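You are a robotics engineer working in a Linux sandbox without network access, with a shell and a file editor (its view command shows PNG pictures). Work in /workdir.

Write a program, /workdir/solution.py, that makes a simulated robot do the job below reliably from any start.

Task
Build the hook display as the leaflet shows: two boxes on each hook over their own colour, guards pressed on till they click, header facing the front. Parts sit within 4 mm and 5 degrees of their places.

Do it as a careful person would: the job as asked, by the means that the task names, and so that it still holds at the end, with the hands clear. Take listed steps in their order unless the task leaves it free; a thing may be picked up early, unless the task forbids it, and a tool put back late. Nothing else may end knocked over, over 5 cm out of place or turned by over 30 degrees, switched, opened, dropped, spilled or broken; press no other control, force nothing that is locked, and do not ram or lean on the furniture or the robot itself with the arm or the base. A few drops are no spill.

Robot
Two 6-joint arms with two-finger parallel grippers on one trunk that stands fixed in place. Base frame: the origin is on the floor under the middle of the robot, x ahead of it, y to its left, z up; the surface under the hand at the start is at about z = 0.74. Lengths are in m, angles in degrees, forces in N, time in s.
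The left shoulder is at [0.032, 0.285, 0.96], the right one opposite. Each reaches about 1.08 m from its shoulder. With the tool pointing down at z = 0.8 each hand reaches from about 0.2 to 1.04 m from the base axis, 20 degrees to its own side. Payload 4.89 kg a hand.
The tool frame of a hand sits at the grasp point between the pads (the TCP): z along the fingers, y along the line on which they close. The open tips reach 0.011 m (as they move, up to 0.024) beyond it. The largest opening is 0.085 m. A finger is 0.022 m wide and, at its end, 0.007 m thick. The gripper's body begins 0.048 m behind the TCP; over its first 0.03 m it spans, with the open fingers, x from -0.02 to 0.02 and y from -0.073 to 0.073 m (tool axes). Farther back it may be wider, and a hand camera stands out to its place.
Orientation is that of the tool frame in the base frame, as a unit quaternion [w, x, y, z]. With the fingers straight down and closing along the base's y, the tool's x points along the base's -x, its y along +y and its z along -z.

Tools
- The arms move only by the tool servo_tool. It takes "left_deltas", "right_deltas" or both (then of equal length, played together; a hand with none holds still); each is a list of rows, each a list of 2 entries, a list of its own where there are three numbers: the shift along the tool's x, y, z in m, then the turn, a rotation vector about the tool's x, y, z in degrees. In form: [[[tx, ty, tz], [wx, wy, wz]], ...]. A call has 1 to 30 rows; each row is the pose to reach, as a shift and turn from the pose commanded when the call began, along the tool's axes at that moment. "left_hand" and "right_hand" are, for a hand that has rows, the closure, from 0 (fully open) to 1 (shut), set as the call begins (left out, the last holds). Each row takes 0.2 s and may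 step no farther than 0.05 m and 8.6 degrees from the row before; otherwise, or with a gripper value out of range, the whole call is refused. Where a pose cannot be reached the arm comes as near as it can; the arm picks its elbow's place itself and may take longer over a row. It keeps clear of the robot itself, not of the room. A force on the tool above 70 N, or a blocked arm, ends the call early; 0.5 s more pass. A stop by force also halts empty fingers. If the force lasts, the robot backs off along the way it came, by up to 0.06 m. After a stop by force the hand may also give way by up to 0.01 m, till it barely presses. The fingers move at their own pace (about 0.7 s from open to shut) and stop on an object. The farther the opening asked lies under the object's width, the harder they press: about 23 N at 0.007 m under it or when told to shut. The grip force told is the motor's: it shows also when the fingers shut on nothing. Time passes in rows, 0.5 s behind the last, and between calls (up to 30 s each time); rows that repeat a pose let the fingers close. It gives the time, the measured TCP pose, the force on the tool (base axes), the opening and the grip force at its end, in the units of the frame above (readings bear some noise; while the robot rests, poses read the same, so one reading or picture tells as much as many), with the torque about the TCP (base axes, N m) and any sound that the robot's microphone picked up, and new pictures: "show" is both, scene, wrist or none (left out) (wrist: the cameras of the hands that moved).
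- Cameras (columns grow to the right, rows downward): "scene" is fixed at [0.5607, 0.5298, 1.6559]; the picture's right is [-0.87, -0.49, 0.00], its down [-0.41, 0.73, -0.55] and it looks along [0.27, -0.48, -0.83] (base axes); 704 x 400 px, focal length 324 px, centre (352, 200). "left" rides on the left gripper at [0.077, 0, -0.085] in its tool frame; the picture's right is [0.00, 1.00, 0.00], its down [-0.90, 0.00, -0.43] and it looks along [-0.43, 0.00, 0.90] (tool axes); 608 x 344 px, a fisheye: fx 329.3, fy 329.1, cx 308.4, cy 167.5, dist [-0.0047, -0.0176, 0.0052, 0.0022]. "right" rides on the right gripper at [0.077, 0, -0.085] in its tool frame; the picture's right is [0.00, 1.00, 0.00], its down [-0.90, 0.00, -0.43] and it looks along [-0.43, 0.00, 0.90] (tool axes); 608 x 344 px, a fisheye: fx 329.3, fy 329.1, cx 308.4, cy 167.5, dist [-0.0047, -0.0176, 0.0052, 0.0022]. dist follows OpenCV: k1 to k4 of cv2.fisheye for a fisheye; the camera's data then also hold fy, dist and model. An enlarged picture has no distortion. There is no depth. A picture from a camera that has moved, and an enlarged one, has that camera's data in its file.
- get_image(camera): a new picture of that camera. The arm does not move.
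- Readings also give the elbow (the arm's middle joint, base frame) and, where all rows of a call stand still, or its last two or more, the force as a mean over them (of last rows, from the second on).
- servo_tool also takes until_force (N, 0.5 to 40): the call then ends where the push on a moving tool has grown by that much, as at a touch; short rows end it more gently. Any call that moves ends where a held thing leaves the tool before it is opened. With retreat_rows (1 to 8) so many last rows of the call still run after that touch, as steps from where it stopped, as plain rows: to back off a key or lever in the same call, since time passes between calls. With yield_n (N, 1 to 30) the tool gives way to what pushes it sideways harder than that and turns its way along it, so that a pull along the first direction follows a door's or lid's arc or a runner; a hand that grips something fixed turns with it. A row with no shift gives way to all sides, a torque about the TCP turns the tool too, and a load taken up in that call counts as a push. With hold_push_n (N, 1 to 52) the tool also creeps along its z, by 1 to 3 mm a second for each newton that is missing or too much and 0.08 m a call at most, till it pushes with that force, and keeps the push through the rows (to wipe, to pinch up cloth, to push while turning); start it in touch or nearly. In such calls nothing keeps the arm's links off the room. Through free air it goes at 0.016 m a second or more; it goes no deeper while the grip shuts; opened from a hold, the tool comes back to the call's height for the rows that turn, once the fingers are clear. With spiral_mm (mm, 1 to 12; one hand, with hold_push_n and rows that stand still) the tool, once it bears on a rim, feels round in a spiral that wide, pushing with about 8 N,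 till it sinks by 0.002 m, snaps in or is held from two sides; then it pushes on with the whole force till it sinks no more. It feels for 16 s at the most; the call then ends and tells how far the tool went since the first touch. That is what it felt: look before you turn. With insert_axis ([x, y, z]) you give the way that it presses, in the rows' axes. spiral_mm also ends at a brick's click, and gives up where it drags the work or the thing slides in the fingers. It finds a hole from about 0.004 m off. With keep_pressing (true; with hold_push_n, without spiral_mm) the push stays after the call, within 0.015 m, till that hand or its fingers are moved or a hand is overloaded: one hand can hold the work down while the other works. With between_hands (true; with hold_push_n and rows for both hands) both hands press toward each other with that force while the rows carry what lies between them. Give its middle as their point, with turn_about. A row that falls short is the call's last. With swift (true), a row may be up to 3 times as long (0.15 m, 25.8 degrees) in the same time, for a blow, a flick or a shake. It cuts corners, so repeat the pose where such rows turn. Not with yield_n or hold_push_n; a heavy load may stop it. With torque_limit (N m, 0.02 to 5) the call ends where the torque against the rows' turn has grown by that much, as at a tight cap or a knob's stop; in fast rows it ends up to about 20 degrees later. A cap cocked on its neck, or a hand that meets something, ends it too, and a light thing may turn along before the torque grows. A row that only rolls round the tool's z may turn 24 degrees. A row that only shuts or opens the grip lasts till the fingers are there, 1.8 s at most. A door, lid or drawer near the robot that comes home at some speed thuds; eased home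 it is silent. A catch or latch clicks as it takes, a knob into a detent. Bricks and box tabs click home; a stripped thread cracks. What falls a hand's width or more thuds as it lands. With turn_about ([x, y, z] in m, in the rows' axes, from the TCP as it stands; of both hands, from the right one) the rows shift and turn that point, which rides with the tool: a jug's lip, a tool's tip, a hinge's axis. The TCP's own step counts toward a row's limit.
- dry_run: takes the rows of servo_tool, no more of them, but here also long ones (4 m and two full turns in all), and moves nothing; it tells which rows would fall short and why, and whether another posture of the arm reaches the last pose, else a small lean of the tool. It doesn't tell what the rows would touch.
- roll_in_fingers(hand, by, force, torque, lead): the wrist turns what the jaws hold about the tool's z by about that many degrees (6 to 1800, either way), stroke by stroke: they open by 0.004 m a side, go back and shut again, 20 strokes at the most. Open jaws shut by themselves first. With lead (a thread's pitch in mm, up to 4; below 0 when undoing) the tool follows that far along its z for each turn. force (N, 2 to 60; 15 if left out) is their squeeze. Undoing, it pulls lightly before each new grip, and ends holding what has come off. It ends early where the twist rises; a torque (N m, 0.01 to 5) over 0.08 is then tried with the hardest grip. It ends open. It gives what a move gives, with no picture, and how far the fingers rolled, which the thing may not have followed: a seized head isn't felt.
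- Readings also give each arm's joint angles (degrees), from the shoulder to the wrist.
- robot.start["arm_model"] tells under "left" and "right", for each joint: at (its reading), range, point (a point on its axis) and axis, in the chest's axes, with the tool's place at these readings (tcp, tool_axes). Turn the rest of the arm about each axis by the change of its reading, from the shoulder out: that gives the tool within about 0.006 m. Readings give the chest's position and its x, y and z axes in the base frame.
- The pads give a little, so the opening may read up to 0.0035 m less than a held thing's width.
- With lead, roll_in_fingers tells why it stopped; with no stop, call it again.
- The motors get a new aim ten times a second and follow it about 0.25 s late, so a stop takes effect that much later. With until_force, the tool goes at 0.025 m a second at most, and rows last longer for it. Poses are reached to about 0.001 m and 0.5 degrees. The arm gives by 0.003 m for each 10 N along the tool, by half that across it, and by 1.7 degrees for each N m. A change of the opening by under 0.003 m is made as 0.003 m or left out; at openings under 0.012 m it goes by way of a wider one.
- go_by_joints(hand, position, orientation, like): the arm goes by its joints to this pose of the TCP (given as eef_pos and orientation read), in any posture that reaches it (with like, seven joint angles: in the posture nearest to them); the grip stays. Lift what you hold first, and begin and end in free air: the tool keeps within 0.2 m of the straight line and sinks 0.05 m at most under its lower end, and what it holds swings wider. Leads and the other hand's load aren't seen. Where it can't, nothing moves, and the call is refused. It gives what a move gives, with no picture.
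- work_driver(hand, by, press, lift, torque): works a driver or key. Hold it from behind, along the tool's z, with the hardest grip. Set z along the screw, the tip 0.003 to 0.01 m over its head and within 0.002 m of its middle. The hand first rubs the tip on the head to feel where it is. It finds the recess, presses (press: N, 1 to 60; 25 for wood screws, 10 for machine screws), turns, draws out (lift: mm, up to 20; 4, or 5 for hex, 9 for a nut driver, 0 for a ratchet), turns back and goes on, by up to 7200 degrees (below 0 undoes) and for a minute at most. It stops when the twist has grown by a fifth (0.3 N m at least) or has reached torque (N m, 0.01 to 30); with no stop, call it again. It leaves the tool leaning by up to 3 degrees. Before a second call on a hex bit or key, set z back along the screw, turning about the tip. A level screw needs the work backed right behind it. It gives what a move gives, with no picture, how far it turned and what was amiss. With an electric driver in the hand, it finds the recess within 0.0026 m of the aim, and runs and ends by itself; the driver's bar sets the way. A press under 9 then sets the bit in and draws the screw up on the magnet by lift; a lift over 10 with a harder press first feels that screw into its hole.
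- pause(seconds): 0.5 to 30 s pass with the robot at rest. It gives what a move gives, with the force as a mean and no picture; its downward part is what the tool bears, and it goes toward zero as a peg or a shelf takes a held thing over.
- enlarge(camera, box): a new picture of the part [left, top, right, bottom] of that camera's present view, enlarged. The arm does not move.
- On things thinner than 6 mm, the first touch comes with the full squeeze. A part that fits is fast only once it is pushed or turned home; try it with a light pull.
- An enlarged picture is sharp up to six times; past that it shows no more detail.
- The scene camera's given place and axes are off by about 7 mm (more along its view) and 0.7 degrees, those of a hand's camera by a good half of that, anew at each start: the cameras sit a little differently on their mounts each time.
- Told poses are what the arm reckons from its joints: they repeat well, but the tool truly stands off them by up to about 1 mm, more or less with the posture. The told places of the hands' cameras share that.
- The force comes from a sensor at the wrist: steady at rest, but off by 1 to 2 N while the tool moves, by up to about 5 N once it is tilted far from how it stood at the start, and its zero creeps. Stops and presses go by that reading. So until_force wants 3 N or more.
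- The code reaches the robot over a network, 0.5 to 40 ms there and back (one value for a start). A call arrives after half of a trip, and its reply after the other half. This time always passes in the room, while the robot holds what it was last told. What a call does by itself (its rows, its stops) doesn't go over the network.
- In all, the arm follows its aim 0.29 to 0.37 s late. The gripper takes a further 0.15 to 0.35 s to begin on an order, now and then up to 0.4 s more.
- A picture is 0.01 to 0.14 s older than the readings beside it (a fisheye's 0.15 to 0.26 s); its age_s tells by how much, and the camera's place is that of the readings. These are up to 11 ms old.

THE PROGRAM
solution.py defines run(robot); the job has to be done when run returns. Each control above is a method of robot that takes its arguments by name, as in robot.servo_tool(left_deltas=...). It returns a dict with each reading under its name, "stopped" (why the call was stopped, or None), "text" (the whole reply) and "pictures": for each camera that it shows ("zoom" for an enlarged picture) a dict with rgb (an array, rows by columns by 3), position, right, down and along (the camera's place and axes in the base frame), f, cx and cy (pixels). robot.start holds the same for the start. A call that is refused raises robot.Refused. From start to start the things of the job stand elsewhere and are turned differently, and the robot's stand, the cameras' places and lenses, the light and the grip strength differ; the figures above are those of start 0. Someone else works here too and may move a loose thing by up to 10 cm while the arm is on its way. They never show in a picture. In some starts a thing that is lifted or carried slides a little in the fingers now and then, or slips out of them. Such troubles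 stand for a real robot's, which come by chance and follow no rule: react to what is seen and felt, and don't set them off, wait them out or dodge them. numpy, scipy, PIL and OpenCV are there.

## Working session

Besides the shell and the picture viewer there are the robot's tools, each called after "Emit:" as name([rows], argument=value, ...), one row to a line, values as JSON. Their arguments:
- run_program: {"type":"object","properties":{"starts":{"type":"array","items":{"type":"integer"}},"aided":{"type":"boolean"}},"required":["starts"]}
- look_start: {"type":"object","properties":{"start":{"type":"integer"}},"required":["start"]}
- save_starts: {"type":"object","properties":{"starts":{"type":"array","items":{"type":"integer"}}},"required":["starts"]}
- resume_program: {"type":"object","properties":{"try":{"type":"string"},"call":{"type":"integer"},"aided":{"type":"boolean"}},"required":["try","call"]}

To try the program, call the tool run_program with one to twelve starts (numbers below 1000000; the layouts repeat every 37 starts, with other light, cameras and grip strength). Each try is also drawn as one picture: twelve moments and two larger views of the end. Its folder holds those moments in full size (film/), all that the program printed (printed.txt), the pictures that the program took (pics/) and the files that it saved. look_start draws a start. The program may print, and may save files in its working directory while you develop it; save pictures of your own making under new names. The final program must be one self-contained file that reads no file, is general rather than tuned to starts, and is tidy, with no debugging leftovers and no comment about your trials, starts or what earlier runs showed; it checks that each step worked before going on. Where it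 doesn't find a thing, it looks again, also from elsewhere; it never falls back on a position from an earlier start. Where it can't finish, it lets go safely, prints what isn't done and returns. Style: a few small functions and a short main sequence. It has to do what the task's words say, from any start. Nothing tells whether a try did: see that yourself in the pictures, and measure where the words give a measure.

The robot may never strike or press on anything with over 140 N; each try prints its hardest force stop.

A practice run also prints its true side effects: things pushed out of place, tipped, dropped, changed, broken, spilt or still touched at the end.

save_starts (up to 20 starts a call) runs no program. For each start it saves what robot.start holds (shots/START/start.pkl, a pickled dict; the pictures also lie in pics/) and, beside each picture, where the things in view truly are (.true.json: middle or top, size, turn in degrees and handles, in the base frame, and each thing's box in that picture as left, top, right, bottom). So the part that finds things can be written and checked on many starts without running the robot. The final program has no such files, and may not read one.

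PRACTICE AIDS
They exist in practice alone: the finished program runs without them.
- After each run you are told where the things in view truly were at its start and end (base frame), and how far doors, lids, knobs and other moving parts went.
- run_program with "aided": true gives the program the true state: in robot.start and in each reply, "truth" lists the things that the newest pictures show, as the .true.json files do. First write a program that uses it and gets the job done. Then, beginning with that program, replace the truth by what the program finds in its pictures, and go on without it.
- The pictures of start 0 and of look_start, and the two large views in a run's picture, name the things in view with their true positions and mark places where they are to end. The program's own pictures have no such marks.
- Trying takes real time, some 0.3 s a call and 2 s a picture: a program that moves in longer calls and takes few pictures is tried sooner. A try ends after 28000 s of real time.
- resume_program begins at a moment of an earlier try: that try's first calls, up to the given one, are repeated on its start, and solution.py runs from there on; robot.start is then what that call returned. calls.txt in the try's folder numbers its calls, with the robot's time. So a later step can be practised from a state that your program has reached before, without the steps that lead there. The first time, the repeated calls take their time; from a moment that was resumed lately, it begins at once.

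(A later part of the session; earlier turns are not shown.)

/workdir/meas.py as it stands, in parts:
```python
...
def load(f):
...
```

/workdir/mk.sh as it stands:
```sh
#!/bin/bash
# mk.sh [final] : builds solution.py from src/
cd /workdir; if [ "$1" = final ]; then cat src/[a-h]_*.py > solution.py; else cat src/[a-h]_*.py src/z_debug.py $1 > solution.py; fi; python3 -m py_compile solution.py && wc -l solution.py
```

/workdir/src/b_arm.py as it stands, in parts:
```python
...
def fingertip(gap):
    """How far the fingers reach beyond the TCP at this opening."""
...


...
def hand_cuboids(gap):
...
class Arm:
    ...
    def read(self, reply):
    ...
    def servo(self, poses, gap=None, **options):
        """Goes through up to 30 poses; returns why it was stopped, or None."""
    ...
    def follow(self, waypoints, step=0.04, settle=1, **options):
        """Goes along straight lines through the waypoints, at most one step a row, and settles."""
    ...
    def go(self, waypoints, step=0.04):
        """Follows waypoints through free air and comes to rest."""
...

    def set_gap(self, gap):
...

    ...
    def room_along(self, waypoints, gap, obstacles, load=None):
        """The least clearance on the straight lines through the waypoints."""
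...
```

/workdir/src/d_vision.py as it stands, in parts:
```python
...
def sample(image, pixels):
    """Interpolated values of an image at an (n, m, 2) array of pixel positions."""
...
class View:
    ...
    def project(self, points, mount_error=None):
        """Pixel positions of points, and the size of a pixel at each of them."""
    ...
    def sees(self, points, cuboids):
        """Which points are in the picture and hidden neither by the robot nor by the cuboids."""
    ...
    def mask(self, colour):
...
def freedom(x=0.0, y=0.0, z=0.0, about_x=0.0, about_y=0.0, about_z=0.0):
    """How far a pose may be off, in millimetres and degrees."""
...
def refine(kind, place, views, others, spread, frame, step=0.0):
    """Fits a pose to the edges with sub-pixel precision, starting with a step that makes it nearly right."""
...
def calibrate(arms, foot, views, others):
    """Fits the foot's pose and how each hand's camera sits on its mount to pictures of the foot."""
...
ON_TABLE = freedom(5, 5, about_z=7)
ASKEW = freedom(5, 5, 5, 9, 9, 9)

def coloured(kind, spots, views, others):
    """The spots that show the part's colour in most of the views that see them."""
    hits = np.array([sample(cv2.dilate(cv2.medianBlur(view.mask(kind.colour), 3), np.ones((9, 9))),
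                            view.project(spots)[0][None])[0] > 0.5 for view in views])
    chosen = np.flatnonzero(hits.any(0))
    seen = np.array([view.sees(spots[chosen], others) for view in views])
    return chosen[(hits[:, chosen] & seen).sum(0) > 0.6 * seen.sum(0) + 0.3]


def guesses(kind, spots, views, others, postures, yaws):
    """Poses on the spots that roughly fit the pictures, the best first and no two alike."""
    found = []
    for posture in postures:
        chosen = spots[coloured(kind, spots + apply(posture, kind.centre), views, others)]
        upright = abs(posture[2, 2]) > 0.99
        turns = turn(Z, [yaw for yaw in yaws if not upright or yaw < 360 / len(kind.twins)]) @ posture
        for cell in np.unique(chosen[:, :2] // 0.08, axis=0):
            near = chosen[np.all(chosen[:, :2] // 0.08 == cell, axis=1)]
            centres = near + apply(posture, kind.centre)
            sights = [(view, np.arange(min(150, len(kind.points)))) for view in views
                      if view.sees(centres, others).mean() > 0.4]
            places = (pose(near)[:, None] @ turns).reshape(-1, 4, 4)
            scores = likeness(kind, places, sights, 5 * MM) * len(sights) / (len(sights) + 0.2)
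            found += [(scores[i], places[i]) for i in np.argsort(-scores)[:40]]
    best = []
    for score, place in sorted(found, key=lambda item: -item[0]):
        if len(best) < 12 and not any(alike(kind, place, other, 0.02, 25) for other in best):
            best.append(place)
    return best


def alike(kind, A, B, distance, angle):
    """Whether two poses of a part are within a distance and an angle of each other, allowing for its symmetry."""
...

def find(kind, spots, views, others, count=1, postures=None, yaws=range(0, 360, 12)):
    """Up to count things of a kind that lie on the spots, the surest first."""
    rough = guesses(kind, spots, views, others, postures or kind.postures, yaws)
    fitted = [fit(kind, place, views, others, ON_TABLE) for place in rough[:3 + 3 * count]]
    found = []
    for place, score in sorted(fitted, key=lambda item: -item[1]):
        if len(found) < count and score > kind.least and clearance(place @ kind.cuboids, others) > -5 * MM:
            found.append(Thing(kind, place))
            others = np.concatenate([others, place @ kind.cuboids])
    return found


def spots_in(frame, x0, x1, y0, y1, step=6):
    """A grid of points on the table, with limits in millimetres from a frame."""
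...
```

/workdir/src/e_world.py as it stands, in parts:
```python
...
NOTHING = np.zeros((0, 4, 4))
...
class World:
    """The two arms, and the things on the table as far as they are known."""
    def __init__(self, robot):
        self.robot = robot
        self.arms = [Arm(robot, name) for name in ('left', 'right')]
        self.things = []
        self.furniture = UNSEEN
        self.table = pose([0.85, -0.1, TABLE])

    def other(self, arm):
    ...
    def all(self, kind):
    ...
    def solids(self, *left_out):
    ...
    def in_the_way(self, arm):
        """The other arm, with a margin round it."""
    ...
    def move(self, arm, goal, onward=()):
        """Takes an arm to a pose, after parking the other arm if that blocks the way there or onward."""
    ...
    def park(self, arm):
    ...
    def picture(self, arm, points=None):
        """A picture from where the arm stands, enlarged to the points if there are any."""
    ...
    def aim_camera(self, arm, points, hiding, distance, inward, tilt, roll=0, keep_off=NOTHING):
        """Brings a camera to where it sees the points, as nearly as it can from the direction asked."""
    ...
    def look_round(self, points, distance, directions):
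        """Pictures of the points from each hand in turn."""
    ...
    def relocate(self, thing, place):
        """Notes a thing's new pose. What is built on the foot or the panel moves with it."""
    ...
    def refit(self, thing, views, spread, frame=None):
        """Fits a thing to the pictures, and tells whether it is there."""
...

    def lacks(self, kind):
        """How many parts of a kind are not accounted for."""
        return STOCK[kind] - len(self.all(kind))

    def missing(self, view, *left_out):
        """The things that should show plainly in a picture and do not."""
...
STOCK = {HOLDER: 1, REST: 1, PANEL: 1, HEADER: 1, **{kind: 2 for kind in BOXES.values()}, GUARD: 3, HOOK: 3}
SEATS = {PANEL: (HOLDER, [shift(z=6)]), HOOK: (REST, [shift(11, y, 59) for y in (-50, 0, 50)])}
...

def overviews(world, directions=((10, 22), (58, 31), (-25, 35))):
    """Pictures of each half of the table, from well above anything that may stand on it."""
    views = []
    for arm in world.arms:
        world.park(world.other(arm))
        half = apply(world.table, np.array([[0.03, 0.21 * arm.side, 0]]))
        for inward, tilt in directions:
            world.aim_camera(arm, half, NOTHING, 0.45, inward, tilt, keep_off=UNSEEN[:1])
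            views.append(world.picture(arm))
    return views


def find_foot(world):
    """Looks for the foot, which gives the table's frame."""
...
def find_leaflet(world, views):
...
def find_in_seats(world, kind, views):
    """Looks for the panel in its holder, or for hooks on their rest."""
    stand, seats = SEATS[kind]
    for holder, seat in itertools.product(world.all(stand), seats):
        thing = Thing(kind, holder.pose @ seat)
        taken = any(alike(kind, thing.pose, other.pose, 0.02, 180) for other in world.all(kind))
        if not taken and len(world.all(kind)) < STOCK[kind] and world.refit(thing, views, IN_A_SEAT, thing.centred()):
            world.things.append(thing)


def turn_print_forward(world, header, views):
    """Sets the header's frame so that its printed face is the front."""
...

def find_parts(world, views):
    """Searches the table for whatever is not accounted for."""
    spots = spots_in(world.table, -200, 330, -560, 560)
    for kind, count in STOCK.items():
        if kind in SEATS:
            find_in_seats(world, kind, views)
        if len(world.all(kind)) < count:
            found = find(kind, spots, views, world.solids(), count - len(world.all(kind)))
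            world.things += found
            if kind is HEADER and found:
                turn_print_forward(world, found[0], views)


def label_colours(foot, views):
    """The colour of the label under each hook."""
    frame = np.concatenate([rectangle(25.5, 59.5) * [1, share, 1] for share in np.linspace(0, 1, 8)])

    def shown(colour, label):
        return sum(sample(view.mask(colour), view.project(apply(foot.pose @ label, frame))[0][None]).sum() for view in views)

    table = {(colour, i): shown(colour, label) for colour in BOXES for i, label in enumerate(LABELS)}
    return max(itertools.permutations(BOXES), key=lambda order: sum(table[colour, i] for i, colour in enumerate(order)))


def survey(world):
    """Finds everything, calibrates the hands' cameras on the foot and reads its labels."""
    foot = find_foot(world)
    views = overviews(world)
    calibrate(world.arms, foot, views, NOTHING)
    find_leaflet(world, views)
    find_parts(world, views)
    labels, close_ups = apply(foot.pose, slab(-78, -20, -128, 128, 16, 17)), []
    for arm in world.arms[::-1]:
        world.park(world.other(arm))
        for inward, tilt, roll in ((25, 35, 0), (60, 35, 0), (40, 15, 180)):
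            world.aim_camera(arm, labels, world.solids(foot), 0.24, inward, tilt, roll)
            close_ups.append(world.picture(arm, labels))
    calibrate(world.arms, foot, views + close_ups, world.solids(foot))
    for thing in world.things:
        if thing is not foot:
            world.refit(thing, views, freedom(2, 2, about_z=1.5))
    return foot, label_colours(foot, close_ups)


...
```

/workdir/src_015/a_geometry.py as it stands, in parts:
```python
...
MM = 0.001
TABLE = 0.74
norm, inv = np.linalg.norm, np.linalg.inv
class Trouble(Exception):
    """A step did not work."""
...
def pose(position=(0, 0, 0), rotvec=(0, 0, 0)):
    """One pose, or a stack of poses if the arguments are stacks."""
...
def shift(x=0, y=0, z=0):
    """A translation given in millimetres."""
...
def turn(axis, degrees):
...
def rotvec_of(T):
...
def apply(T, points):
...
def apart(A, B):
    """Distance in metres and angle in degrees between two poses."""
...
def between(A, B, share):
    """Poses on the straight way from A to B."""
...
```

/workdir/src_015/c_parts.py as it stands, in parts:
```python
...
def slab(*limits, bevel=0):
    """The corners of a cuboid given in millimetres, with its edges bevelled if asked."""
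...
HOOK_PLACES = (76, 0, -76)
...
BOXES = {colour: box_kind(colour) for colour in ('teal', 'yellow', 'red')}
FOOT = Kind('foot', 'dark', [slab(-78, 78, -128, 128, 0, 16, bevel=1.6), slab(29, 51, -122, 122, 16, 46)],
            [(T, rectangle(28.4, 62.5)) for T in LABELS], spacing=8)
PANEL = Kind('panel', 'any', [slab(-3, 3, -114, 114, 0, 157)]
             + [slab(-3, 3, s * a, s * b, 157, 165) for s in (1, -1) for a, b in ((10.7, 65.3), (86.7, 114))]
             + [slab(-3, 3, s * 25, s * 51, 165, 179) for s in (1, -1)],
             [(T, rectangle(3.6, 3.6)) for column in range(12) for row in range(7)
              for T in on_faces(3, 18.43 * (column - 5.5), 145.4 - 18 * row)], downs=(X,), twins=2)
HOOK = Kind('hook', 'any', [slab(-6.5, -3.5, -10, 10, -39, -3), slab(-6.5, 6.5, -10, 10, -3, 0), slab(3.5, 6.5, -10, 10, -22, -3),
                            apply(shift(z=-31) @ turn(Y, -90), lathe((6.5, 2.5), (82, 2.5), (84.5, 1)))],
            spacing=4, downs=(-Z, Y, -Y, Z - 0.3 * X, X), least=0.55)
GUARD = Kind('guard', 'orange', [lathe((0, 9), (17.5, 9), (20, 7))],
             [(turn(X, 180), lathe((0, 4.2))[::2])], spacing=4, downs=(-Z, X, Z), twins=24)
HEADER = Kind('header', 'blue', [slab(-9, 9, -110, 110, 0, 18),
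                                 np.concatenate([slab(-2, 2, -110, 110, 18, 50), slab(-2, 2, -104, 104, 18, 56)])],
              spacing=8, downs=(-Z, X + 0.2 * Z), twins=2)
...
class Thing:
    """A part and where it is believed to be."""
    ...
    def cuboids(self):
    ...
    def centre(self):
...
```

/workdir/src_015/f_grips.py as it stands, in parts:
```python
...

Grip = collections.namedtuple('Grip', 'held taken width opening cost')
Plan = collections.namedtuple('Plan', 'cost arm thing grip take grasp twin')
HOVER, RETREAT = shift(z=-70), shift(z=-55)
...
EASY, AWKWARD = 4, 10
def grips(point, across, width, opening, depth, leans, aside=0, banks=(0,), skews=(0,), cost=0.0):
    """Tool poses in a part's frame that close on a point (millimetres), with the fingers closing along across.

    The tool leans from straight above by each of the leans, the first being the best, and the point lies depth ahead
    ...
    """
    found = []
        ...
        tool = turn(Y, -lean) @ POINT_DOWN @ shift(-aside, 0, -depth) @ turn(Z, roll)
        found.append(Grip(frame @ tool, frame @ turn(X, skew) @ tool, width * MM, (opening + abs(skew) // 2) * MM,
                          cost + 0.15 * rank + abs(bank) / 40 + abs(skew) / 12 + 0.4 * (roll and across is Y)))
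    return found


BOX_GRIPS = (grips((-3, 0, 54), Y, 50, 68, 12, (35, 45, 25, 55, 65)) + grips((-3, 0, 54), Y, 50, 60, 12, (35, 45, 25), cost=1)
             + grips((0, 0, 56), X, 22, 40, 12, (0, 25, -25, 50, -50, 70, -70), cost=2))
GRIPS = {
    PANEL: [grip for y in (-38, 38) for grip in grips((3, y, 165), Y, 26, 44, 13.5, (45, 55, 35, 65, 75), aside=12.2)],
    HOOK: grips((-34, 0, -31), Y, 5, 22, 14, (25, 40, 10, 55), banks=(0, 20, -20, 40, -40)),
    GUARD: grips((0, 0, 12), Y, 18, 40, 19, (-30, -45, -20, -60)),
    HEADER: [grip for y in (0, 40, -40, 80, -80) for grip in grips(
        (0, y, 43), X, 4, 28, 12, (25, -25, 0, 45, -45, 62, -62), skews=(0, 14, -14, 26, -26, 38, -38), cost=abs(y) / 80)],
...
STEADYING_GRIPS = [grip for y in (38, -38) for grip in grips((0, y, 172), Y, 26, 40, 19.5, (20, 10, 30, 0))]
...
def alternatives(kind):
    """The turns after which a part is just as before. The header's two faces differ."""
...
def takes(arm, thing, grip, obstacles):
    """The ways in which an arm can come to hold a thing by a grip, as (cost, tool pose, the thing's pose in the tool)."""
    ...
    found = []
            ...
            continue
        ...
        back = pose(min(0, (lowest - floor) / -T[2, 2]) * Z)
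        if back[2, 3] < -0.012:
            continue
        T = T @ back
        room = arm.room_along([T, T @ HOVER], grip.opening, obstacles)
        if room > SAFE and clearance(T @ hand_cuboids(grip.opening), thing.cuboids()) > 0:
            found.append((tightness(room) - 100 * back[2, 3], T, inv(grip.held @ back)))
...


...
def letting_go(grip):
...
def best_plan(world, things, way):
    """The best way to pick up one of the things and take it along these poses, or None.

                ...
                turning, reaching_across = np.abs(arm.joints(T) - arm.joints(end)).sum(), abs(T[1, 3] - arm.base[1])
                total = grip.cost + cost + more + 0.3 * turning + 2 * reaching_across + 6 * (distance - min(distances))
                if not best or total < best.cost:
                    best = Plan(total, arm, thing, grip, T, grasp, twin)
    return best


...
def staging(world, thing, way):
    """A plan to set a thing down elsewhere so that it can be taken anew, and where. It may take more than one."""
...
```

```bash
cd /workdir && python3 - <<'E'
def sub(path, old, new, count=1):
    s=open(path).read(); assert s.count(old)>=1,(path,old); open(path,'w').write(s.replace(old,new,count))
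E_='src/e_world.py'
sub(E_,"if not taken and len(world.all(kind)) < STOCK[kind] and world.refit","if not taken and world.lacks(kind) and world.refit")
s=open(E_).read()
a=s.index('def find_parts'); b=s.index('def label_colours')
s=s[:a]+'''def find_parts(world, views, spots, spreads=(ON_TABLE,)):
    """Searches these spots of the table, and the foot's plate where it covers them, for whatever is lacking."""
    on_plate = np.abs(apply(inv(world.all(FOOT)[0].cuboids()[0]), spots)[:, :2]).max(1) < 1
    spots = spots + np.outer(on_plate, 16 * MM * Z)
    for kind in STOCK:
        if kind in SEATS:
            find_in_seats(world, kind, views)
        if world.lacks(kind):
            found = find(kind, spots, views, world.solids(), world.lacks(kind), spreads=spreads)
            world.things += found
            if kind is HEADER and found:
                turn_print_forward(world, found[0], views)


'''+s[b:]
a=s.index('def survey')
s=s[:a]+'''def whole_table(world):
    return spots_in(world.table, -200, 330, -560, 560)


def survey(world):
    """Finds everything, calibrates the hands' cameras on the foot and reads its labels."""
    foot = find_foot(world)
    views = overviews(world)
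    calibrate(world.arms, foot, views, NOTHING)
    find_leaflet(world, views)
    find_parts(world, views, whole_table(world))
    labels = apply(foot.pose, slab(-78, -20, -128, 128, 16, 17))
    close_ups = world.look_round(labels, 0.24, ((25, 35), (60, 35), (40, 15, 180)))
    calibrate(world.arms, foot, views + close_ups, world.solids(foot))
    for thing in world.things:
        if thing is not foot:
            world.refit(thing, views, freedom(2, 2, about_z=1.5))
    return foot, label_colours(foot, close_ups)


def check_things(world, views):
    """Follows the foot if it has moved, and forgets the loose things that are not where they were."""
    foot, display = world.all(FOOT)[0], [thing for thing in world.things if thing.on_display]
    if not world.refit(foot, views, ON_TABLE):
        spots = spots_in(foot.pose, -130, 130, -130, 130, 8)
        for found in find(FOOT, spots, views, world.solids(*display), yaws=range(-45, 46, 5)):
            world.relocate(foot, found.pose)
    for thing in [thing for thing in world.things if thing not in display]:
        if not world.refit(thing, views, ON_TABLE):
            world.forget(thing)


def search_table(world, views):
    """Searches for whatever is lacking: all over the table, and from nearby where it was last known to be."""
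    find_parts(world, views, whole_table(world))
    for thing in world.lost[::-1]:
        if world.lacks(thing.kind):
            below = pose([*thing.centre()[:2], TABLE])
            area = spots_in(below, -130, 131, -130, 131, 52)
            nearby = world.look_round(area, 0.3, next(world.close_directions))
            find_parts(world, nearby, spots_in(below, -150, 150, -150, 150), (ON_TABLE, ASKEW))
    world.lost = [thing for thing in world.lost if world.lacks(thing.kind)]
'''
s=s.replace('''def overviews(world, directions=((10, 22), (58, 31), (-25, 35))):
    """Pictures of each half of the table, from well above anything that may stand on it."""
    views = []
''','''def overviews(world):
    """Pictures of each half of the table, from well above anything that may stand on it."""
    views, directions = [], next(world.far_directions)
''')
s=s.replace('''        self.things = []
''','''        self.things, self.lost = [], []
        self.failures = collections.Counter()
        self.far_directions = itertools.cycle([((10, 22), (58, 31), (-25, 35)), ((-60, 30), (100, 30), (25, 46))])
        self.close_directions = itertools.cycle([((10, 22), (70, 46)), ((-40, 34), (110, 34)), ((30, 58), (160, 22))])
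''')
s=s.replace('''    def lacks(self, kind):''','''    def forget(self, thing):
        self.things.remove(thing)
        self.lost.append(thing)

    def lacks(self, kind):''')
open(E_,'w').write(s)

V='src/d_vision.py'
s=open(V).read()
a=s.index('def coloured'); b=s.index('def guesses')
s=s[:a]+'''def promising(kind, spots, views, others):
    """The spots that show the part's colour, or edges if it has none, in most of the views that see them."""
    def signs(view):
        if kind.colour == 'any':
            return cv2.dilate(view.edges.astype(np.float32), np.ones((29, 29)))
        return cv2.dilate(cv2.medianBlur(view.mask(kind.colour), 3), np.ones((9, 9)))

    hits = np.array([sample(signs(view), view.project(spots)[0][None])[0] > 0.5 for view in views])
    chosen = np.flatnonzero(hits.any(0))
    seen = np.array([view.sees(spots[chosen], others) for view in views])
    return chosen[(hits[:, chosen] & seen).sum(0) > 0.6 * seen.sum(0) + 0.3]


'''+s[b:]
s=s.replace('spots[coloured(kind,','spots[promising(kind,')
s=s.replace('''yaws=range(0, 360, 12)):
    """Up to count things of a kind that lie on the spots, the surest first."""
    rough = guesses(kind, spots, views, others, postures or kind.postures, yaws)
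    fitted = [fit(kind, place, views, others, ON_TABLE) for place in rough[:3 + 3 * count]]
''','''yaws=range(0, 360, 12), spreads=(ON_TABLE,)):
    """Up to count things of a kind that lie on the spots, the surest first. Each further spread has to fit better."""
    rough = guesses(kind, spots, views, others, postures or kind.postures, yaws)
    fitted = [(place, score - 0.1 * rank) for rank, spread in enumerate(spreads) for guess in rough[:3 + 3 * count]
              for place, score in [fit(kind, guess, views, others, spread)]]
''')
open(V,'w').write(s)

G='src/f_grips.py'
sub(G,'''             + grips((0, 0, 56), X,''','''             + grips((1, 0, 60), Y, 50, 62, 14, (10, 20), cost=1.5) + grips((0, 0, 56), X,''')
sub(G,"HOOK: grips((-34, 0, -31), Y, 5, 22, 14, (25, 40, 10, 55), banks=(0, 20, -20, 40, -40)),",
"HOOK: grips((-34, 0, -31), Y, 5, 22, 14, (25, 40, 10, 55, 75), banks=range(-160, 181, 20)),")
sub(G,"(-30, -45, -20, -60)),","(-30, -45, -20, -60, -120, -135)),")
sub(G,'''        if back[2, 3] < -0.012:
            continue
        T = T @ back
        room = arm.room_along([T, T @ HOVER], grip.opening, obstacles)
''','''        if -back[2, 3] > grip.cover - 3 * MM:
            continue
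        T = T @ back
        room = min(arm.room_along([T, T @ HOVER], grip.opening, obstacles), arm.room(T, grip.width, obstacles))
''')
sub(G,"'held taken width opening cost'","'held taken width opening cover cost'")
sub(G,'''(opening + abs(skew) // 2) * MM,
                          cost''','''(opening + abs(skew) // 2) * MM,
                          fingertip(width * MM) - depth * MM, cost''')
sub(G,'''                total = grip.cost + cost + more + 0.3 * turning + 2 * reaching_across + 6 * (distance - min(distances))
''','''                total = grip.cost + cost + more + 0.3 * turning + 2 * reaching_across + 6 * (distance - min(distances))
                total += 2 * world.failures[arm, id(grip)]
''')
E
cat > src/g_task.py <<'E'


# ---------------------------------------------------------------- handling

IN_THE_FINGERS = freedom(4, 1, 4, 1.2, 5, 1.5)
LIFTS = {PANEL: 0.035, HOOK: 0.045}


def reach(arm, take, grip):
    """Feels forward from a hover to a grip's pose."""
    arm.grip = grip
    if abs(arm.gap - grip.opening) > 2 * MM:
        arm.set_gap(grip.opening)
    arm.go([take @ shift(z=-45)])
    if arm.follow([take], step=0.005, until_force=9) and apart(arm.tool, take)[0] > 2.5 * MM:
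        raise Trouble('the fingers met something on their way')
    arm.follow([take])


def close_on(arm, kind):
    """Shuts the fingers, gently on a carton, and checks that the part is between them."""
    width = arm.grip.width
    arm.set_gap(width - 4 * MM if kind in BOXES.values() else 0)
    if not width - 3.3 * MM < arm.gap < width + 2 * MM:
        raise Trouble(f'the fingers shut at {arm.gap / MM:.1f} mm instead of {width / MM:.0f} mm')


def open_fingers(arm, place=None):
    """Opens a little. With a place, the hand goes there meanwhile."""
    arm.held = None
    arm.servo([arm.aim if place is None else place], max(letting_go(arm.grip), arm.gap + 4 * MM))


def withdraw(arm):
    arm.grip = None
    arm.go([arm.aim @ RETREAT], step=0.012)


def let_go(arm):
    open_fingers(arm)
    withdraw(arm)


def pick_up(world, plan, lift):
    """Takes a last look at a thing from above it, grips it and lifts it."""
    arm, thing = plan.arm, plan.thing
    take = inv(thing.pose) @ plan.take
    world.move(arm, plan.take @ HOVER, [plan.take])
    arm.set_gap(max(plan.grip.opening, 0.06 * (arm.room(arm.aim, 0.06, world.obstacles()) > 0.005)))
    view = world.picture(arm)
    if not thing.on_display and not world.refit(thing, [view], freedom(2.5, 2.5, 0.4, 0.5, 0.5, 3)):
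        raise Trouble(f'the {thing.kind.name} is not where it was')
    for gone in world.missing(view, thing):
        raise Trouble(f'a {gone.kind.name} is not where it was')
    reach(arm, thing.pose @ take, plan.grip)
    close_on(arm, thing.kind)
    arm.held, arm.grasp, arm.held_gap, arm.taken_from = thing, plan.grasp, arm.gap, arm.tool @ plan.grasp
    thing.on_display = False
    arm.go([pose(lift) @ arm.aim], step=0.012)


def carry(arm, places, **options):
    """Moves the held thing through these poses."""
    return arm.follow([place @ inv(arm.grasp) for place in places], **options)


def see_in_hand(world, arm, views):
    """Measures how the held thing sits in the fingers, and tells whether it could."""
    seen = any(world.refit(arm.held, views, scale * IN_THE_FINGERS, arm.tool @ shift(z=12)) for scale in (1, 2.5))
    arm.grasp = inv(arm.tool) @ arm.held.pose
    return seen


def set_down(world, arm, place):
    """Lowers the held thing until it stands at this pose, and lets go."""
    above = pose(LIFTS.get(arm.held.kind, 0.025) * Z) @ place
    world.move(arm, above @ inv(arm.grasp), [place @ inv(arm.grasp)])
    see_in_hand(world, arm, [world.picture(arm, arm.held.outline())])
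    carry(arm, [above], step=0.01)
    carry(arm, [place], step=0.004, until_force=7)
    let_go(arm)


def steady(world, arm, near):
    """Takes hold of the panel's tab that is nearer to a point."""
    panel = world.all(PANEL)[0]
    obstacles = np.concatenate([world.obstacles(panel), world.in_the_way(arm)])
    options = [(grip.cost + cost + 15 * abs(near[1] - T[1, 3]), T, grip) for grip in STEADYING_GRIPS
               for cost, T, _ in takes(arm, panel, grip, obstacles)]
    if not options:
        raise Trouble('the panel cannot be held')
    _, take, grip = min(options, key=lambda option: option[0])
    world.move(arm, take @ RETREAT)
    reach(arm, take, grip)
    close_on(arm, PANEL)


def free_hands(world):
    """Draws empty hands back from what they were at, and puts a held thing back where it was taken."""
    for arm in sorted(world.arms, key=lambda arm: arm.held is not None):
        if arm.held:
            set_down(world, arm, arm.taken_from)
        elif arm.grip:
            let_go(arm)


# ---------------------------------------------------------------- the leaflet

class Step:
    """One part's place on the display, and the way there as shifts from it: a hover, further stations and a last push."""

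    def __init__(self, name, kind, base, offset, stations, push):
        self.name, self.kind, self.base, self.offset = name, kind, base, offset
        self.stations, self.push = stations, push
        self.thing, self.done, self.clicked = None, False, False

    def goal(self):
        return self.base.thing.pose @ self.offset

    def way(self):
        return [self.goal() @ station for station in self.stations + [self.push]]

    def outline(self, thing):
        """Points on a thing and on this place."""
        return np.concatenate([thing.outline(), Thing(self.kind, self.goal()).outline()])

    def error(self):
        """How far the part is from its place, in millimetres along the place's axes and in degrees."""
        off = inv(self.goal()) @ self.thing.pose
        tilt = np.degrees(np.arccos(np.clip(off[2, 2], -1, 1)))
        angle = tilt if self.kind is GUARD else np.degrees(norm(rotvec_of(off @ alternatives(self.kind)), axis=1).min())
        return (apply(off, self.kind.centre) - self.kind.centre) / MM, angle

    def fits(self):
        offset, angle = self.error()
        return self.clicked if self.kind is GUARD else norm(offset) < 2.6 and angle < 3.8


def leaflet_stages(foot, colours):
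    """The leaflet's steps. Those within a stage may be done in any order."""
    start = Step('foot', FOOT, None, None, [], None)
    start.thing, start.done = foot, True
    panel = Step('panel', PANEL, start, shift(40, 0, 16), [shift(z=40)], shift(z=-1.5))
    hooks = [Step(f'hook over {colour}', HOOK, panel, shift(0, y, 160), [shift(-22, 0, 32), shift(0, 0, 30)], shift(z=-1.5))
             for y, colour in zip(HOOK_PLACES, colours)]
    rear, front = ([Step(f'{name} {colour} box', BOXES[colour], hook, shift(x, 0, -116), [shift(-108 - x, 0, 4.5), shift(z=4.5)],
                         shift(z=0.5)) for hook, colour in zip(hooks, colours)] for name, x in (('rear', -27.5), ('front', -52)))
    guards = [Step(f'guard over {colour}', GUARD, hook, shift(-73, 0, -31) @ turn(Y, -90), [shift(z=24)], shift(z=-12))
              for hook, colour in zip(hooks, colours)]
    header = Step('header', HEADER, panel, shift(z=165), [shift(z=24)], shift(z=-1))
    return [[panel], hooks, rear, front, guards, [header]]


def open_steps(stages):
    """What is left to do in the first stage that is not finished."""
    return next(filter(None, ([step for step in stage if not step.done] for stage in stages)), [])


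# ---------------------------------------------------------------- checking the display

NEAR_ITS_PLACE = freedom(3, 3, 3, 2, 2, 2)
ALONG_THE_ROD = freedom(7, 2, 2, 3, 3, 4)


def register(world, base, views):
    """Fits the foot or the panel to the pictures, and sets each picture right by it."""
    spread = freedom(1.5, 1.5, about_y=0.5 * (base.kind is PANEL), about_z=0.4)
    if not any(world.refit(base, views, scale * spread, base.pose) for scale in (1, 4)):
        raise Trouble(f'the {base.kind.name} is not where it was')
    for view in views:
        seen = refine(base.kind, base.pose, [view], world.solids(base), freedom(1, 1, 1), np.eye(4))
        view.told = base.pose @ inv(seen) @ view.told


def both_views(world, step, thing):
    """A picture of a thing and its place from each hand."""
    views = [world.picture(arm, step.outline(thing)) for arm in world.arms]
    register(world, world.all(FOOT if step.kind is PANEL else PANEL)[0], views)
    return views


def check(world, step, views):
    """Looks at how a step's part sits. It is forgotten if it is not there, and counts as loose if it faces the back."""
    thing = step.thing
    seen = any(world.refit(thing, views, spread) for spread in (NEAR_ITS_PLACE, ALONG_THE_ROD))
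    if seen and step.kind is HEADER:
        turn_print_forward(world, thing, views)
    step.done = step.clicked or seen and step.fits()
    if not step.done and not (seen and step.error()[1] < 30):
        step.thing, thing.on_display = None, False
        if not seen:
            world.forget(thing)


def find_on_the_way(world, step, views):
    """Looks whether a part that is lacking has come to rest in its place or on the last stretch to it."""
    seeds = between(step.goal(), step.way()[0], np.linspace(0, 0.8, 2 + int(apart(step.goal(), step.way()[0])[0] / 0.015)))
    fitted = [fit(step.kind, seed, views, world.solids(), ALONG_THE_ROD) for seed in seeds]
    new = [(score, i) for i, (place, score) in enumerate(fitted)
           if not any(alike(step.kind, place, other.pose, 0.016, 180) for other in world.all(step.kind))]
    if new and max(new)[0] > step.kind.least + 0.1:
        step.thing = Thing(step.kind, fitted[max(new)[1]][0])
        step.thing.on_display = True
        world.things.append(step.thing)
        check(world, step, views)


def inspect(world, stages):
    """Looks at the display from both sides, and checks every part on it that nothing has been built on."""
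    steps = [step for stage in stages for step in stage]
    foot = world.all(FOOT)[0]
    views = world.look_round(apply(foot.pose, slab(-60, 50, -120, 120, 30, 230)), 0.34, ((70, 58), (20, 34)))
    bases = [step.base for step in steps if step.thing]
    register(world, steps[0].thing if steps[0] in bases else foot, views)
    for step in steps[::-1]:
        if step.thing and step not in bases:
            check(world, step, views)
    for step in open_steps(stages):
        if not step.thing and world.lacks(step.kind):
            find_on_the_way(world, step, views)


def recover(world, stages):
    """Frees the hands and finds out how everything stands now."""
    free_hands(world)
    views = overviews(world)
    check_things(world, views)
    inspect(world, stages)
    search_table(world, views)


# ---------------------------------------------------------------- building

PATIENCE, ROUNDS = 16, 70


def lower_in(world, step, arm, way):
    """Takes the held part from the hover to its seat and opens the fingers, if it gets there."""
    if carry(arm, way[:-1], step=0.005, until_force=9) and apart(arm.held.pose, way[-2])[0] > 3 * MM:
        return
    carry(arm, way[-1:], step=0.004, until_force=8)
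    if apart(arm.held.pose, way[-1])[0] < 4.5 * MM:
        open_fingers(arm)


def press_home(world, step, arm, way):
    """Presses a guard on until it clicks, while the other hand holds the panel, and then opens the fingers.

    It is done briskly, since the boxes creep along the rods while a held guard bears on a hook.
    """
    hover, helper = way[0], world.other(arm)
    carry(arm, [hover])
    steady(world, helper, hover[:3, 3])
    resting = arm.force
    for depth, limit in ((18, 8), (29, 50), (33, 50), (36, 50), (39, 50), (42, 50), (44, 50)):
        carry(arm, [hover @ shift(z=-depth)], step=0.006, settle=0)
        step.clicked = 'snap' in arm.heard or 'click' in arm.heard
        if step.clicked or norm(arm.force - resting) > limit or apart(arm.held.pose, hover)[0] > 0.034:
            break
    if step.clicked:
        open_fingers(arm, hover @ shift(z=-24) @ inv(arm.grasp))
    else:
        carry(arm, [hover], step=0.006)
    let_go(helper)


def insert(world, step, plan, first):
    """Lines the held part up with its place, seen from both hands, and puts it in from this station on."""
    arm, helper, seat = plan.arm, world.other(plan.arm), press_home if step.kind is GUARD else lower_in
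    for miss in ((0, 0), (0, 0), (0.8, 0.8), (-0.8, -0.8), (0.8, -0.8), (-0.8, 0.8)):
        tools = [T @ plan.twin @ inv(arm.grasp) for T in step.way()[first:]]
        busy = np.concatenate([T @ hand_cuboids(letting_go(plan.grip)) for T in tools + [tools[-1] @ RETREAT]])
        world.aim_camera(helper, step.outline(arm.held), world.solids(arm.held), 0.3, 75, 50, keep_off=busy)
        if not see_in_hand(world, arm, both_views(world, step, arm.held)):
            raise Trouble(f'the {step.kind.name} does not show in the fingers')
        way = [shift(*miss) @ T @ plan.twin for T in step.way()[first:]]
        seat(world, step, arm, way)
        if not arm.held:
            return
        print(f'The {step.name} met resistance; lining it up again.')
        carry(arm, [T for T in way[-2::-1] if apart(T, way[0])[0] < apart(arm.held.pose, way[0])[0]], step=0.008)
    raise Trouble(f'the {step.kind.name} does not go in')


def put_in_place(world, step, plan):
    """Takes a part to its place, puts it in and looks at how it sits. One that sits amiss there is only lifted a little."""
    arm, thing, amiss = plan.arm, plan.thing, step.thing is not None
    lift = (step.way()[-2] - step.goal())[:3, 3] if amiss else LIFTS.get(step.kind, 0.02) * Z
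    pick_up(world, plan, lift)
    step.thing = None
    if not amiss:
        tools = [T @ plan.twin @ inv(arm.grasp) for T in step.way()]
        world.move(arm, tools[0], tools[1:])
    insert(world, step, plan, -2 if amiss else 0)
    thing.pose, thing.on_display, step.thing = step.goal() @ plan.twin, True, thing
    withdraw(arm)
    check(world, step, both_views(world, step, thing))
    if not step.thing:
        raise Trouble(f'the {step.kind.name} is not in its place')


def work_on(world, steps):
    """Does whichever of these steps is the easiest, or sets a part down so that it can be taken better."""
    options = []
    for step in steps:
        things = [step.thing] if step.thing else [thing for thing in world.all(step.kind) if not thing.on_display]
        way = step.way()[-2 if step.thing else 0:-1] + [step.goal()]
        if things:
            options.append((best_plan(world, things, way), step, things[0], way))
            if options[-1][0] and options[-1][0].cost < EASY:
                break
    if not options:
        raise Trouble(f'no {steps[0].kind.name} has been found')
    plan, step, thing, way = min(options, key=lambda option: option[0].cost if option[0] else np.inf)
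    if plan and (plan.cost < 2 * AWKWARD or step.thing):
        world.failures[plan.arm, id(plan.grip)] += 1
        put_in_place(world, step, plan)
    elif not step.thing:
        plan, place = staging(world, thing, way)
        world.failures[plan.arm, id(plan.grip)] += 1
        pick_up(world, plan, LIFTS.get(step.kind, 0.02) * Z)
        set_down(world, plan.arm, place @ plan.twin)
    else:
        raise Trouble(f'there is no grip on the {step.name}')
    world.failures[plan.arm, id(plan.grip)] -= 1


def build(world, stages):
    """Works through the leaflet until an inspection finds every part in its place, looking again after each setback."""
    setbacks, unsure = 0, False
    for _ in range(ROUNDS):
        try:
            if unsure:
                recover(world, stages)
                unsure = False
            if steps := open_steps(stages):
                work_on(world, steps)
            else:
                inspect(world, stages)
                if not open_steps(stages):
                    return
        except (Trouble, world.robot.Refused) as trouble:
            print(f'Setback: {trouble}.')
            setbacks, unsure = setbacks + 1, True
            if setbacks > PATIENCE:
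                return


def stand_clear(world):
    """Lets go of everything and takes both hands away."""
    for action in [free_hands] + [lambda world, arm=arm: world.park(arm) for arm in world.arms * 2]:
        try:
            action(world)
        except (Trouble, world.robot.Refused) as trouble:
            print(f'While standing clear: {trouble}.')


def run(robot):
    world = World(robot)
    try:
        stages = leaflet_stages(*survey(world))
        build(world, stages)
        undone = [step.name for stage in stages for step in stage if not step.done]
    except (Trouble, robot.Refused) as trouble:
        undone = [f'the whole display, as {trouble}']
    stand_clear(world)
    print('Not done: ' + ', '.join(undone) if undone else 'The display is built.')
E
cat > src/z_debug.py <<'E'


# ================================================================ development overlay (not part of the final program)
import pickle, time as _time, traceback, builtins
np.set_printoptions(precision=1, suppress=True, linewidth=200)
_D = dict(calls=0, truth={}, shots=[], clock=0, t0=_time.time(), log=[], short=[])
_NAMES = {'teal box': 'lens wipes box', 'yellow box': 'shoe wipes box', 'red box': 'stain wipes box', 'panel': 'peg panel',
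          'hook': 'display hook', 'guard': 'tip guard', 'header': 'header sign', 'foot': 'display foot'}
def _log(*a):
    _D['log'].append('%3d %3.0fs ' % (_D['calls'], _D['clock']) + ' '.join(map(str, a)))
    open('log.txt', 'a').write(_D['log'][-1] + '\n')
def print(*a, **k):
    _log('>>>', *a); _D['short'].append('%d %s' % (_D['calls'], ' '.join(map(str, a))[:110]))
def _terr(thing):
    T = [t for t in _D.get('last') or [] if t['name'] == _NAMES.get(thing.kind.name, thing.kind.name)]
    if not T: return ''
    t = min(T, key=lambda t: norm(thing.centre() - t['centre']))
    return 'E %s tilt %s' % ((thing.centre() - t['centre']) * 1e3, t['tilt'])
class _Robot:
    def __init__(s, robot): s.r = robot; s.start = robot.start; s.Refused = robot.Refused
    def __getattr__(s, name):
        def call(**k):
            r = getattr(s.r, name)(**k); _D['calls'] += 1; _D['clock'] = r.get('clock', _D['clock'])
            if r.get('truth'): _D['last'] = r['truth']
            if name == 'enlarge': _D['pic'] = r['pictures']['zoom']
            if r.get('stopped'): _log('   stopped:', r['stopped'][:150])
            if 'heard:' in r['text']: _log('   heard:', r['text'].partition('heard:')[2][:60].split('\n')[0])
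            return r
        return call
def _state(s):
    i = lambda t: None if t is None or t not in s.things else s.things.index(t)
    gi = lambda a: None if a.grip is None else [(k.name, n) for k, G in list(GRIPS.items()) + [(FOOT, STEADYING_GRIPS)] for n, g in enumerate(G) if g is a.grip][0]
    return dict(no=_D['calls'], errors={a.name: a.mount_error for a in s.arms}, tools={a.name: a.tool for a in s.arms}, gaps={a.name: a.gap for a in s.arms},
        furniture=s.furniture, table=s.table, things=[(t.kind.name, t.pose, t.on_display, any(a.held is t for a in s.arms)) for t in s.things],
        lost=[(t.kind.name, t.pose) for t in s.lost], truth=_D.get('last'), colours=_D.get('colours'),
        arms={a.name: dict(aim=a.aim, mount=a.mount, lens={k: x for k, x in a.lens.items() if k != 'rgb'}, white_balance=a.white_balance, grasp=a.grasp, held_gap=a.held_gap,
                           taken_from=a.taken_from, held=i(a.held), grip=gi(a)) for a in s.arms},
        steps=[(i(st.thing), st.done, st.clicked) for stage in _D.get('stages', []) for st in stage])
_picture = World.picture
def _p(s, arm, points=None):
    v = _picture(s, arm, points); v.no = _D['calls']
    _D['shots'].append(dict(_state(s), arm=arm.name, pic={k: x for k, x in _D['pic'].items() if k != 'rgb'}, body=v.robot_body, balance=arm.white_balance))
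    return v
World.picture = _p
_fit = fit
def fit(*a, **k):
    r = _fit(*a, **k); _D['q'] = r[1]; return r
_refit = World.refit
def _r(s, thing, views, spread, frame=None):
    before = thing.pose.copy(); c = thing.centre(); ok = _refit(s, thing, views, spread, frame)
    if len(views) < 6 or not ok:
        _log('   refit', thing.kind.name, [v.no for v in views], 'q %.2f' % _D['q'], 'ok' if ok else 'FAILED', (thing.centre() - c) * 1e3, np.degrees(rotvec_of(thing.pose @ inv(before))), _terr(thing))
    return ok
World.refit = _r
def _wrap(name, before=None, after=None):
    f = globals()[name]
    def g(*a, **k):
        if before: before(*a, **k)
        r = f(*a, **k)
        if after: after(r, *a, **k)
        return r
    globals()[name] = g
def _mark(w, tag): _D.setdefault('states', []).append(dict(_state(w), tag=tag))
def _checked(r, w, step, views):
    _log('CHECK', step.name, *((step.error()[0], '%.1f deg' % step.error()[1]) if step.thing else ['gone']), 'done' if step.done else 'NOT DONE')
    if not step.done: print('amiss', step.name, *((step.error()[0], '%.1f' % step.error()[1]) if step.thing else ['gone']))
_wrap('pick_up', lambda w, p, *a: _log('PICK', p.thing.kind.name, p.arm.name, 'grip', [g is p.grip for g in GRIPS[p.thing.kind]].index(True), 'cost %.1f' % p.cost, p.thing.centre() * 1e3),
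      lambda r, w, p, *a: _log('   gap %.1f' % (p.arm.gap * 1e3), 'force', p.arm.force))
_wrap('set_down', lambda w, arm, place: print('set down', arm.held.kind.name))
_wrap('open_fingers', lambda arm, *a: _log('   open', arm.name, arm.held and arm.held.pose[:3, 3] * 1e3, arm.force))
_wrap('check', None, _checked)
_wrap('turn_print_forward', None, lambda r, *a: _log('print evidence %.3f' % r))
_wrap('survey', None, lambda r, w: (_D.update(colours=r[1]), _log('SURVEY', r[1], [t.kind.name[:3] for t in w.things], [a.mount_error * [1e3, 1e3, 1e3, 57, 57, 57] for a in w.arms])))
_wrap('leaflet_stages', None, lambda r, *a: _D.update(stages=r))
_wrap('work_on', lambda w, steps: _mark(w, 'work'))
_wrap('inspect', lambda w, st: (_mark(w, 'inspect'), _log('INSPECT')))
_wrap('find', None, lambda r, kind, *a, **k: _log('   find', kind.name, [((t.centre() * 1e3).astype(int).tolist(), _terr(t)) for t in r]))
_wrap('recover', lambda w, st: (_mark(w, 'recover'), _log('RECOVER')), lambda r, w, st: _log('   lacking', [k.name for k in STOCK if w.lacks(k)]))
_carry = carry
def carry(arm, places, **k):
    r = _carry(arm, places, **k)
    if arm.held and arm.held.kind is GUARD: _log('     guard', arm.held.pose[:3, 3] * 1e3, arm.force)
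    return r
def restore(robot, folder, no):
    """The world and the stages as they were at call `no` of an earlier try."""
    saved = pickle.load(open(f'/workdir/runs/{folder}/shots.pkl', 'rb'))
    s = [s for s in saved['states'] + saved['shots'] if s['no'] == no][0]
    robot.start = dict(robot.start, pictures={n: dict(right=X, down=Y, along=Z, position=X) for n in ('left', 'right')})
    w = World(robot); kinds = {k.name: k for k in list(STOCK) + [FOOT]}
    w.furniture, w.table = s['furniture'], s['table']
    for name, T, on, _ in s['things']:
        w.things.append(Thing(kinds[name], T)); w.things[-1].on_display = on
    w.lost = [Thing(kinds[name], T) for name, T in s['lost']]
    for a in w.arms:
        a.__dict__.update(s['arms'][a.name]); a.mount_error = s['errors'][a.name]
        a.held = None if a.held is None else w.things[a.held]
        a.grip = a.grip and (STEADYING_GRIPS if a.grip[0] == 'foot' else GRIPS[kinds[a.grip[0]]])[min(a.grip[1], len(GRIPS.get(kinds[a.grip[0]], STEADYING_GRIPS)) - 1)]
    stages = leaflet_stages(w.all(FOOT)[0], s['colours'])
    for st, (i, done, clicked) in zip([st for stage in stages for st in stage], s['steps']):
        st.thing, st.done, st.clicked = None if i is None else w.things[i], done, clicked
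    _D.update(calls=no, colours=s['colours'])
    return w, stages
_run = run
def run(robot):
    try: _run(_Robot(robot))
    except Exception: builtins.print(traceback.format_exc()[-900:])
    builtins.print(' | '.join(_D['short']), '| real %.0f s' % (_time.time() - _D['t0']))
    pickle.dump(dict(shots=_D['shots'], states=_D.get('states', [])), open('shots.pkl', 'wb'))
E
./mk.sh; cat plan_dev.py | head -20
```

```text
1630 solution.py
exec(open('/workdir/dev.py').read())
KN={v:k for k,v in NAMES.items()}; KINDS={k.name:k for k in [FOOT,PANEL,HOOK,GUARD,HEADER,HOLDER,REST,LEAFLET,*BOXES.values()]}
def world_from_fit(d):
    s=int(d.split('start')[-1])
    class R: start=pickle.load(open(f'/workdir/shots/{s}/start.pkl','rb'))
    w=World(R); me,th=pickle.load(open(d+'/fit.pkl','rb'))
    w.things=[Thing(KINDS[n],p) for n,p in th if n!='leaflet']; foot=w.things[0]; foot.on_display=True; w.table=pose(foot.pose[:3,3])
    w.furniture=np.concatenate([w.table@TABLE_WALL_SHELVES,[th[1][1]@LEAFLET_STAND]])
    w.things+=[Thing(HOOK,w.all(REST)[0].pose@T) for T in SEATS[HOOK][1]]
    return w,foot
def upto(d,name):
    w,foot=world_from_fit(d)
    for stage in leaflet_stages(foot,('teal','yellow','red')):
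        for step in stage:
            loose=[t for t in w.all(step.kind) if not t.on_display]
            if step.name==name: return w,step,loose
            P=plans(w,loose,step.way()[:-1]+[step.goal()]) if step.kind is not GUARD else []
            th=P[0].thing if P else loose[0]; th.pose=step.goal(); th.on_display=True; step.thing=th
def blockers(w,arm,T,gap,thing=None):
    q=arm.joints(T)
```

```bash
cd /workdir && python3 - <<'E'
def sub(path, old, new, count=1):
    s=open(path).read(); assert s.count(old)>=1,(path,old); open(path,'w').write(s.replace(old,new,count))
G='src/g_task.py'
sub(G,'''    hover, helper = way[0], world.other(arm)
    carry(arm, [hover])
    steady(world, helper, hover[:3, 3])
''','''    hover = way[0]
    carry(arm, [hover])
    steady(world, world.other(arm), hover[:3, 3])
''')
sub(G,'''        carry(arm, [hover], step=0.006)
    let_go(helper)
''','''        carry(arm, [hover], step=0.006)
        let_go(world.other(arm))
''')
sub(G,'''    thing.pose, thing.on_display, step.thing = step.goal() @ plan.twin, True, thing
    withdraw(arm)
''','''    thing.pose, thing.on_display, step.thing = step.goal() @ plan.twin, True, thing
    withdraw(arm)
    free_hands(world)
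''')
sub(G,'''            find_on_the_way(world, step, views)

''','''            find_on_the_way(world, step, views)
    for rear, front in zip(*stages[2:4]):
        boxes = sorted(filter(None, (rear.thing, front.thing)), key=lambda box: -box.pose[0, 3])
        for step, box in itertools.zip_longest((rear, front), boxes):
            step.thing = box
            step.done = box is not None and step.fits()

''')
D='src/z_debug.py'
sub(D,'''_run = run
def run(robot):
    try: _run(_Robot(robot))
''','''def _score(robot):
    """Worst true error of each kind of part against the foot, mm."""
    T = {(t['name'], tuple(t['centre'])): t for c in ('scene', 'left', 'right') for t in robot.get_image(camera=c).get('truth') or []}.values()
    foot = [t for t in T if t['name'] == 'display foot']
    if not foot: return ''
    F = inv(pose(foot[0]['centre']) @ turn(Z, foot[0]['yaw'] + 90)); out = []
    for key, places in (('panel', [(40, 0, 82.5)]), ('hook', [(1, y, 133.5) for y in HOOK_PLACES]), ('box', [(x, y, 84) for x in (12.5, -12) for y in HOOK_PLACES]),
                        ('guard', [(-43, y, 122) for y in HOOK_PLACES]), ('header', [(40, 0, 186)])):
        P = [apply(F, np.array(t['centre'])) * 1e3 for t in T if t['name'].split()[-1] == key or t['name'].split()[0] == key == 'header']
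        E = [min((p - q for p in P), key=norm) for q in places] if P else []
        out.append(key + ' ' + (' '.join('%.0f' % e[0] for e in E) + ' ' if key == 'box' else '') + 'max %.1f' % max(map(norm, E), default=-1))
    return 'TRUE ' + '; '.join(out)
_run = run
def run(robot):
    try: _run(_Robot(robot)); builtins.print(_score(robot))
''')
E
./mk.sh
```

```text
1648 solution.py
```

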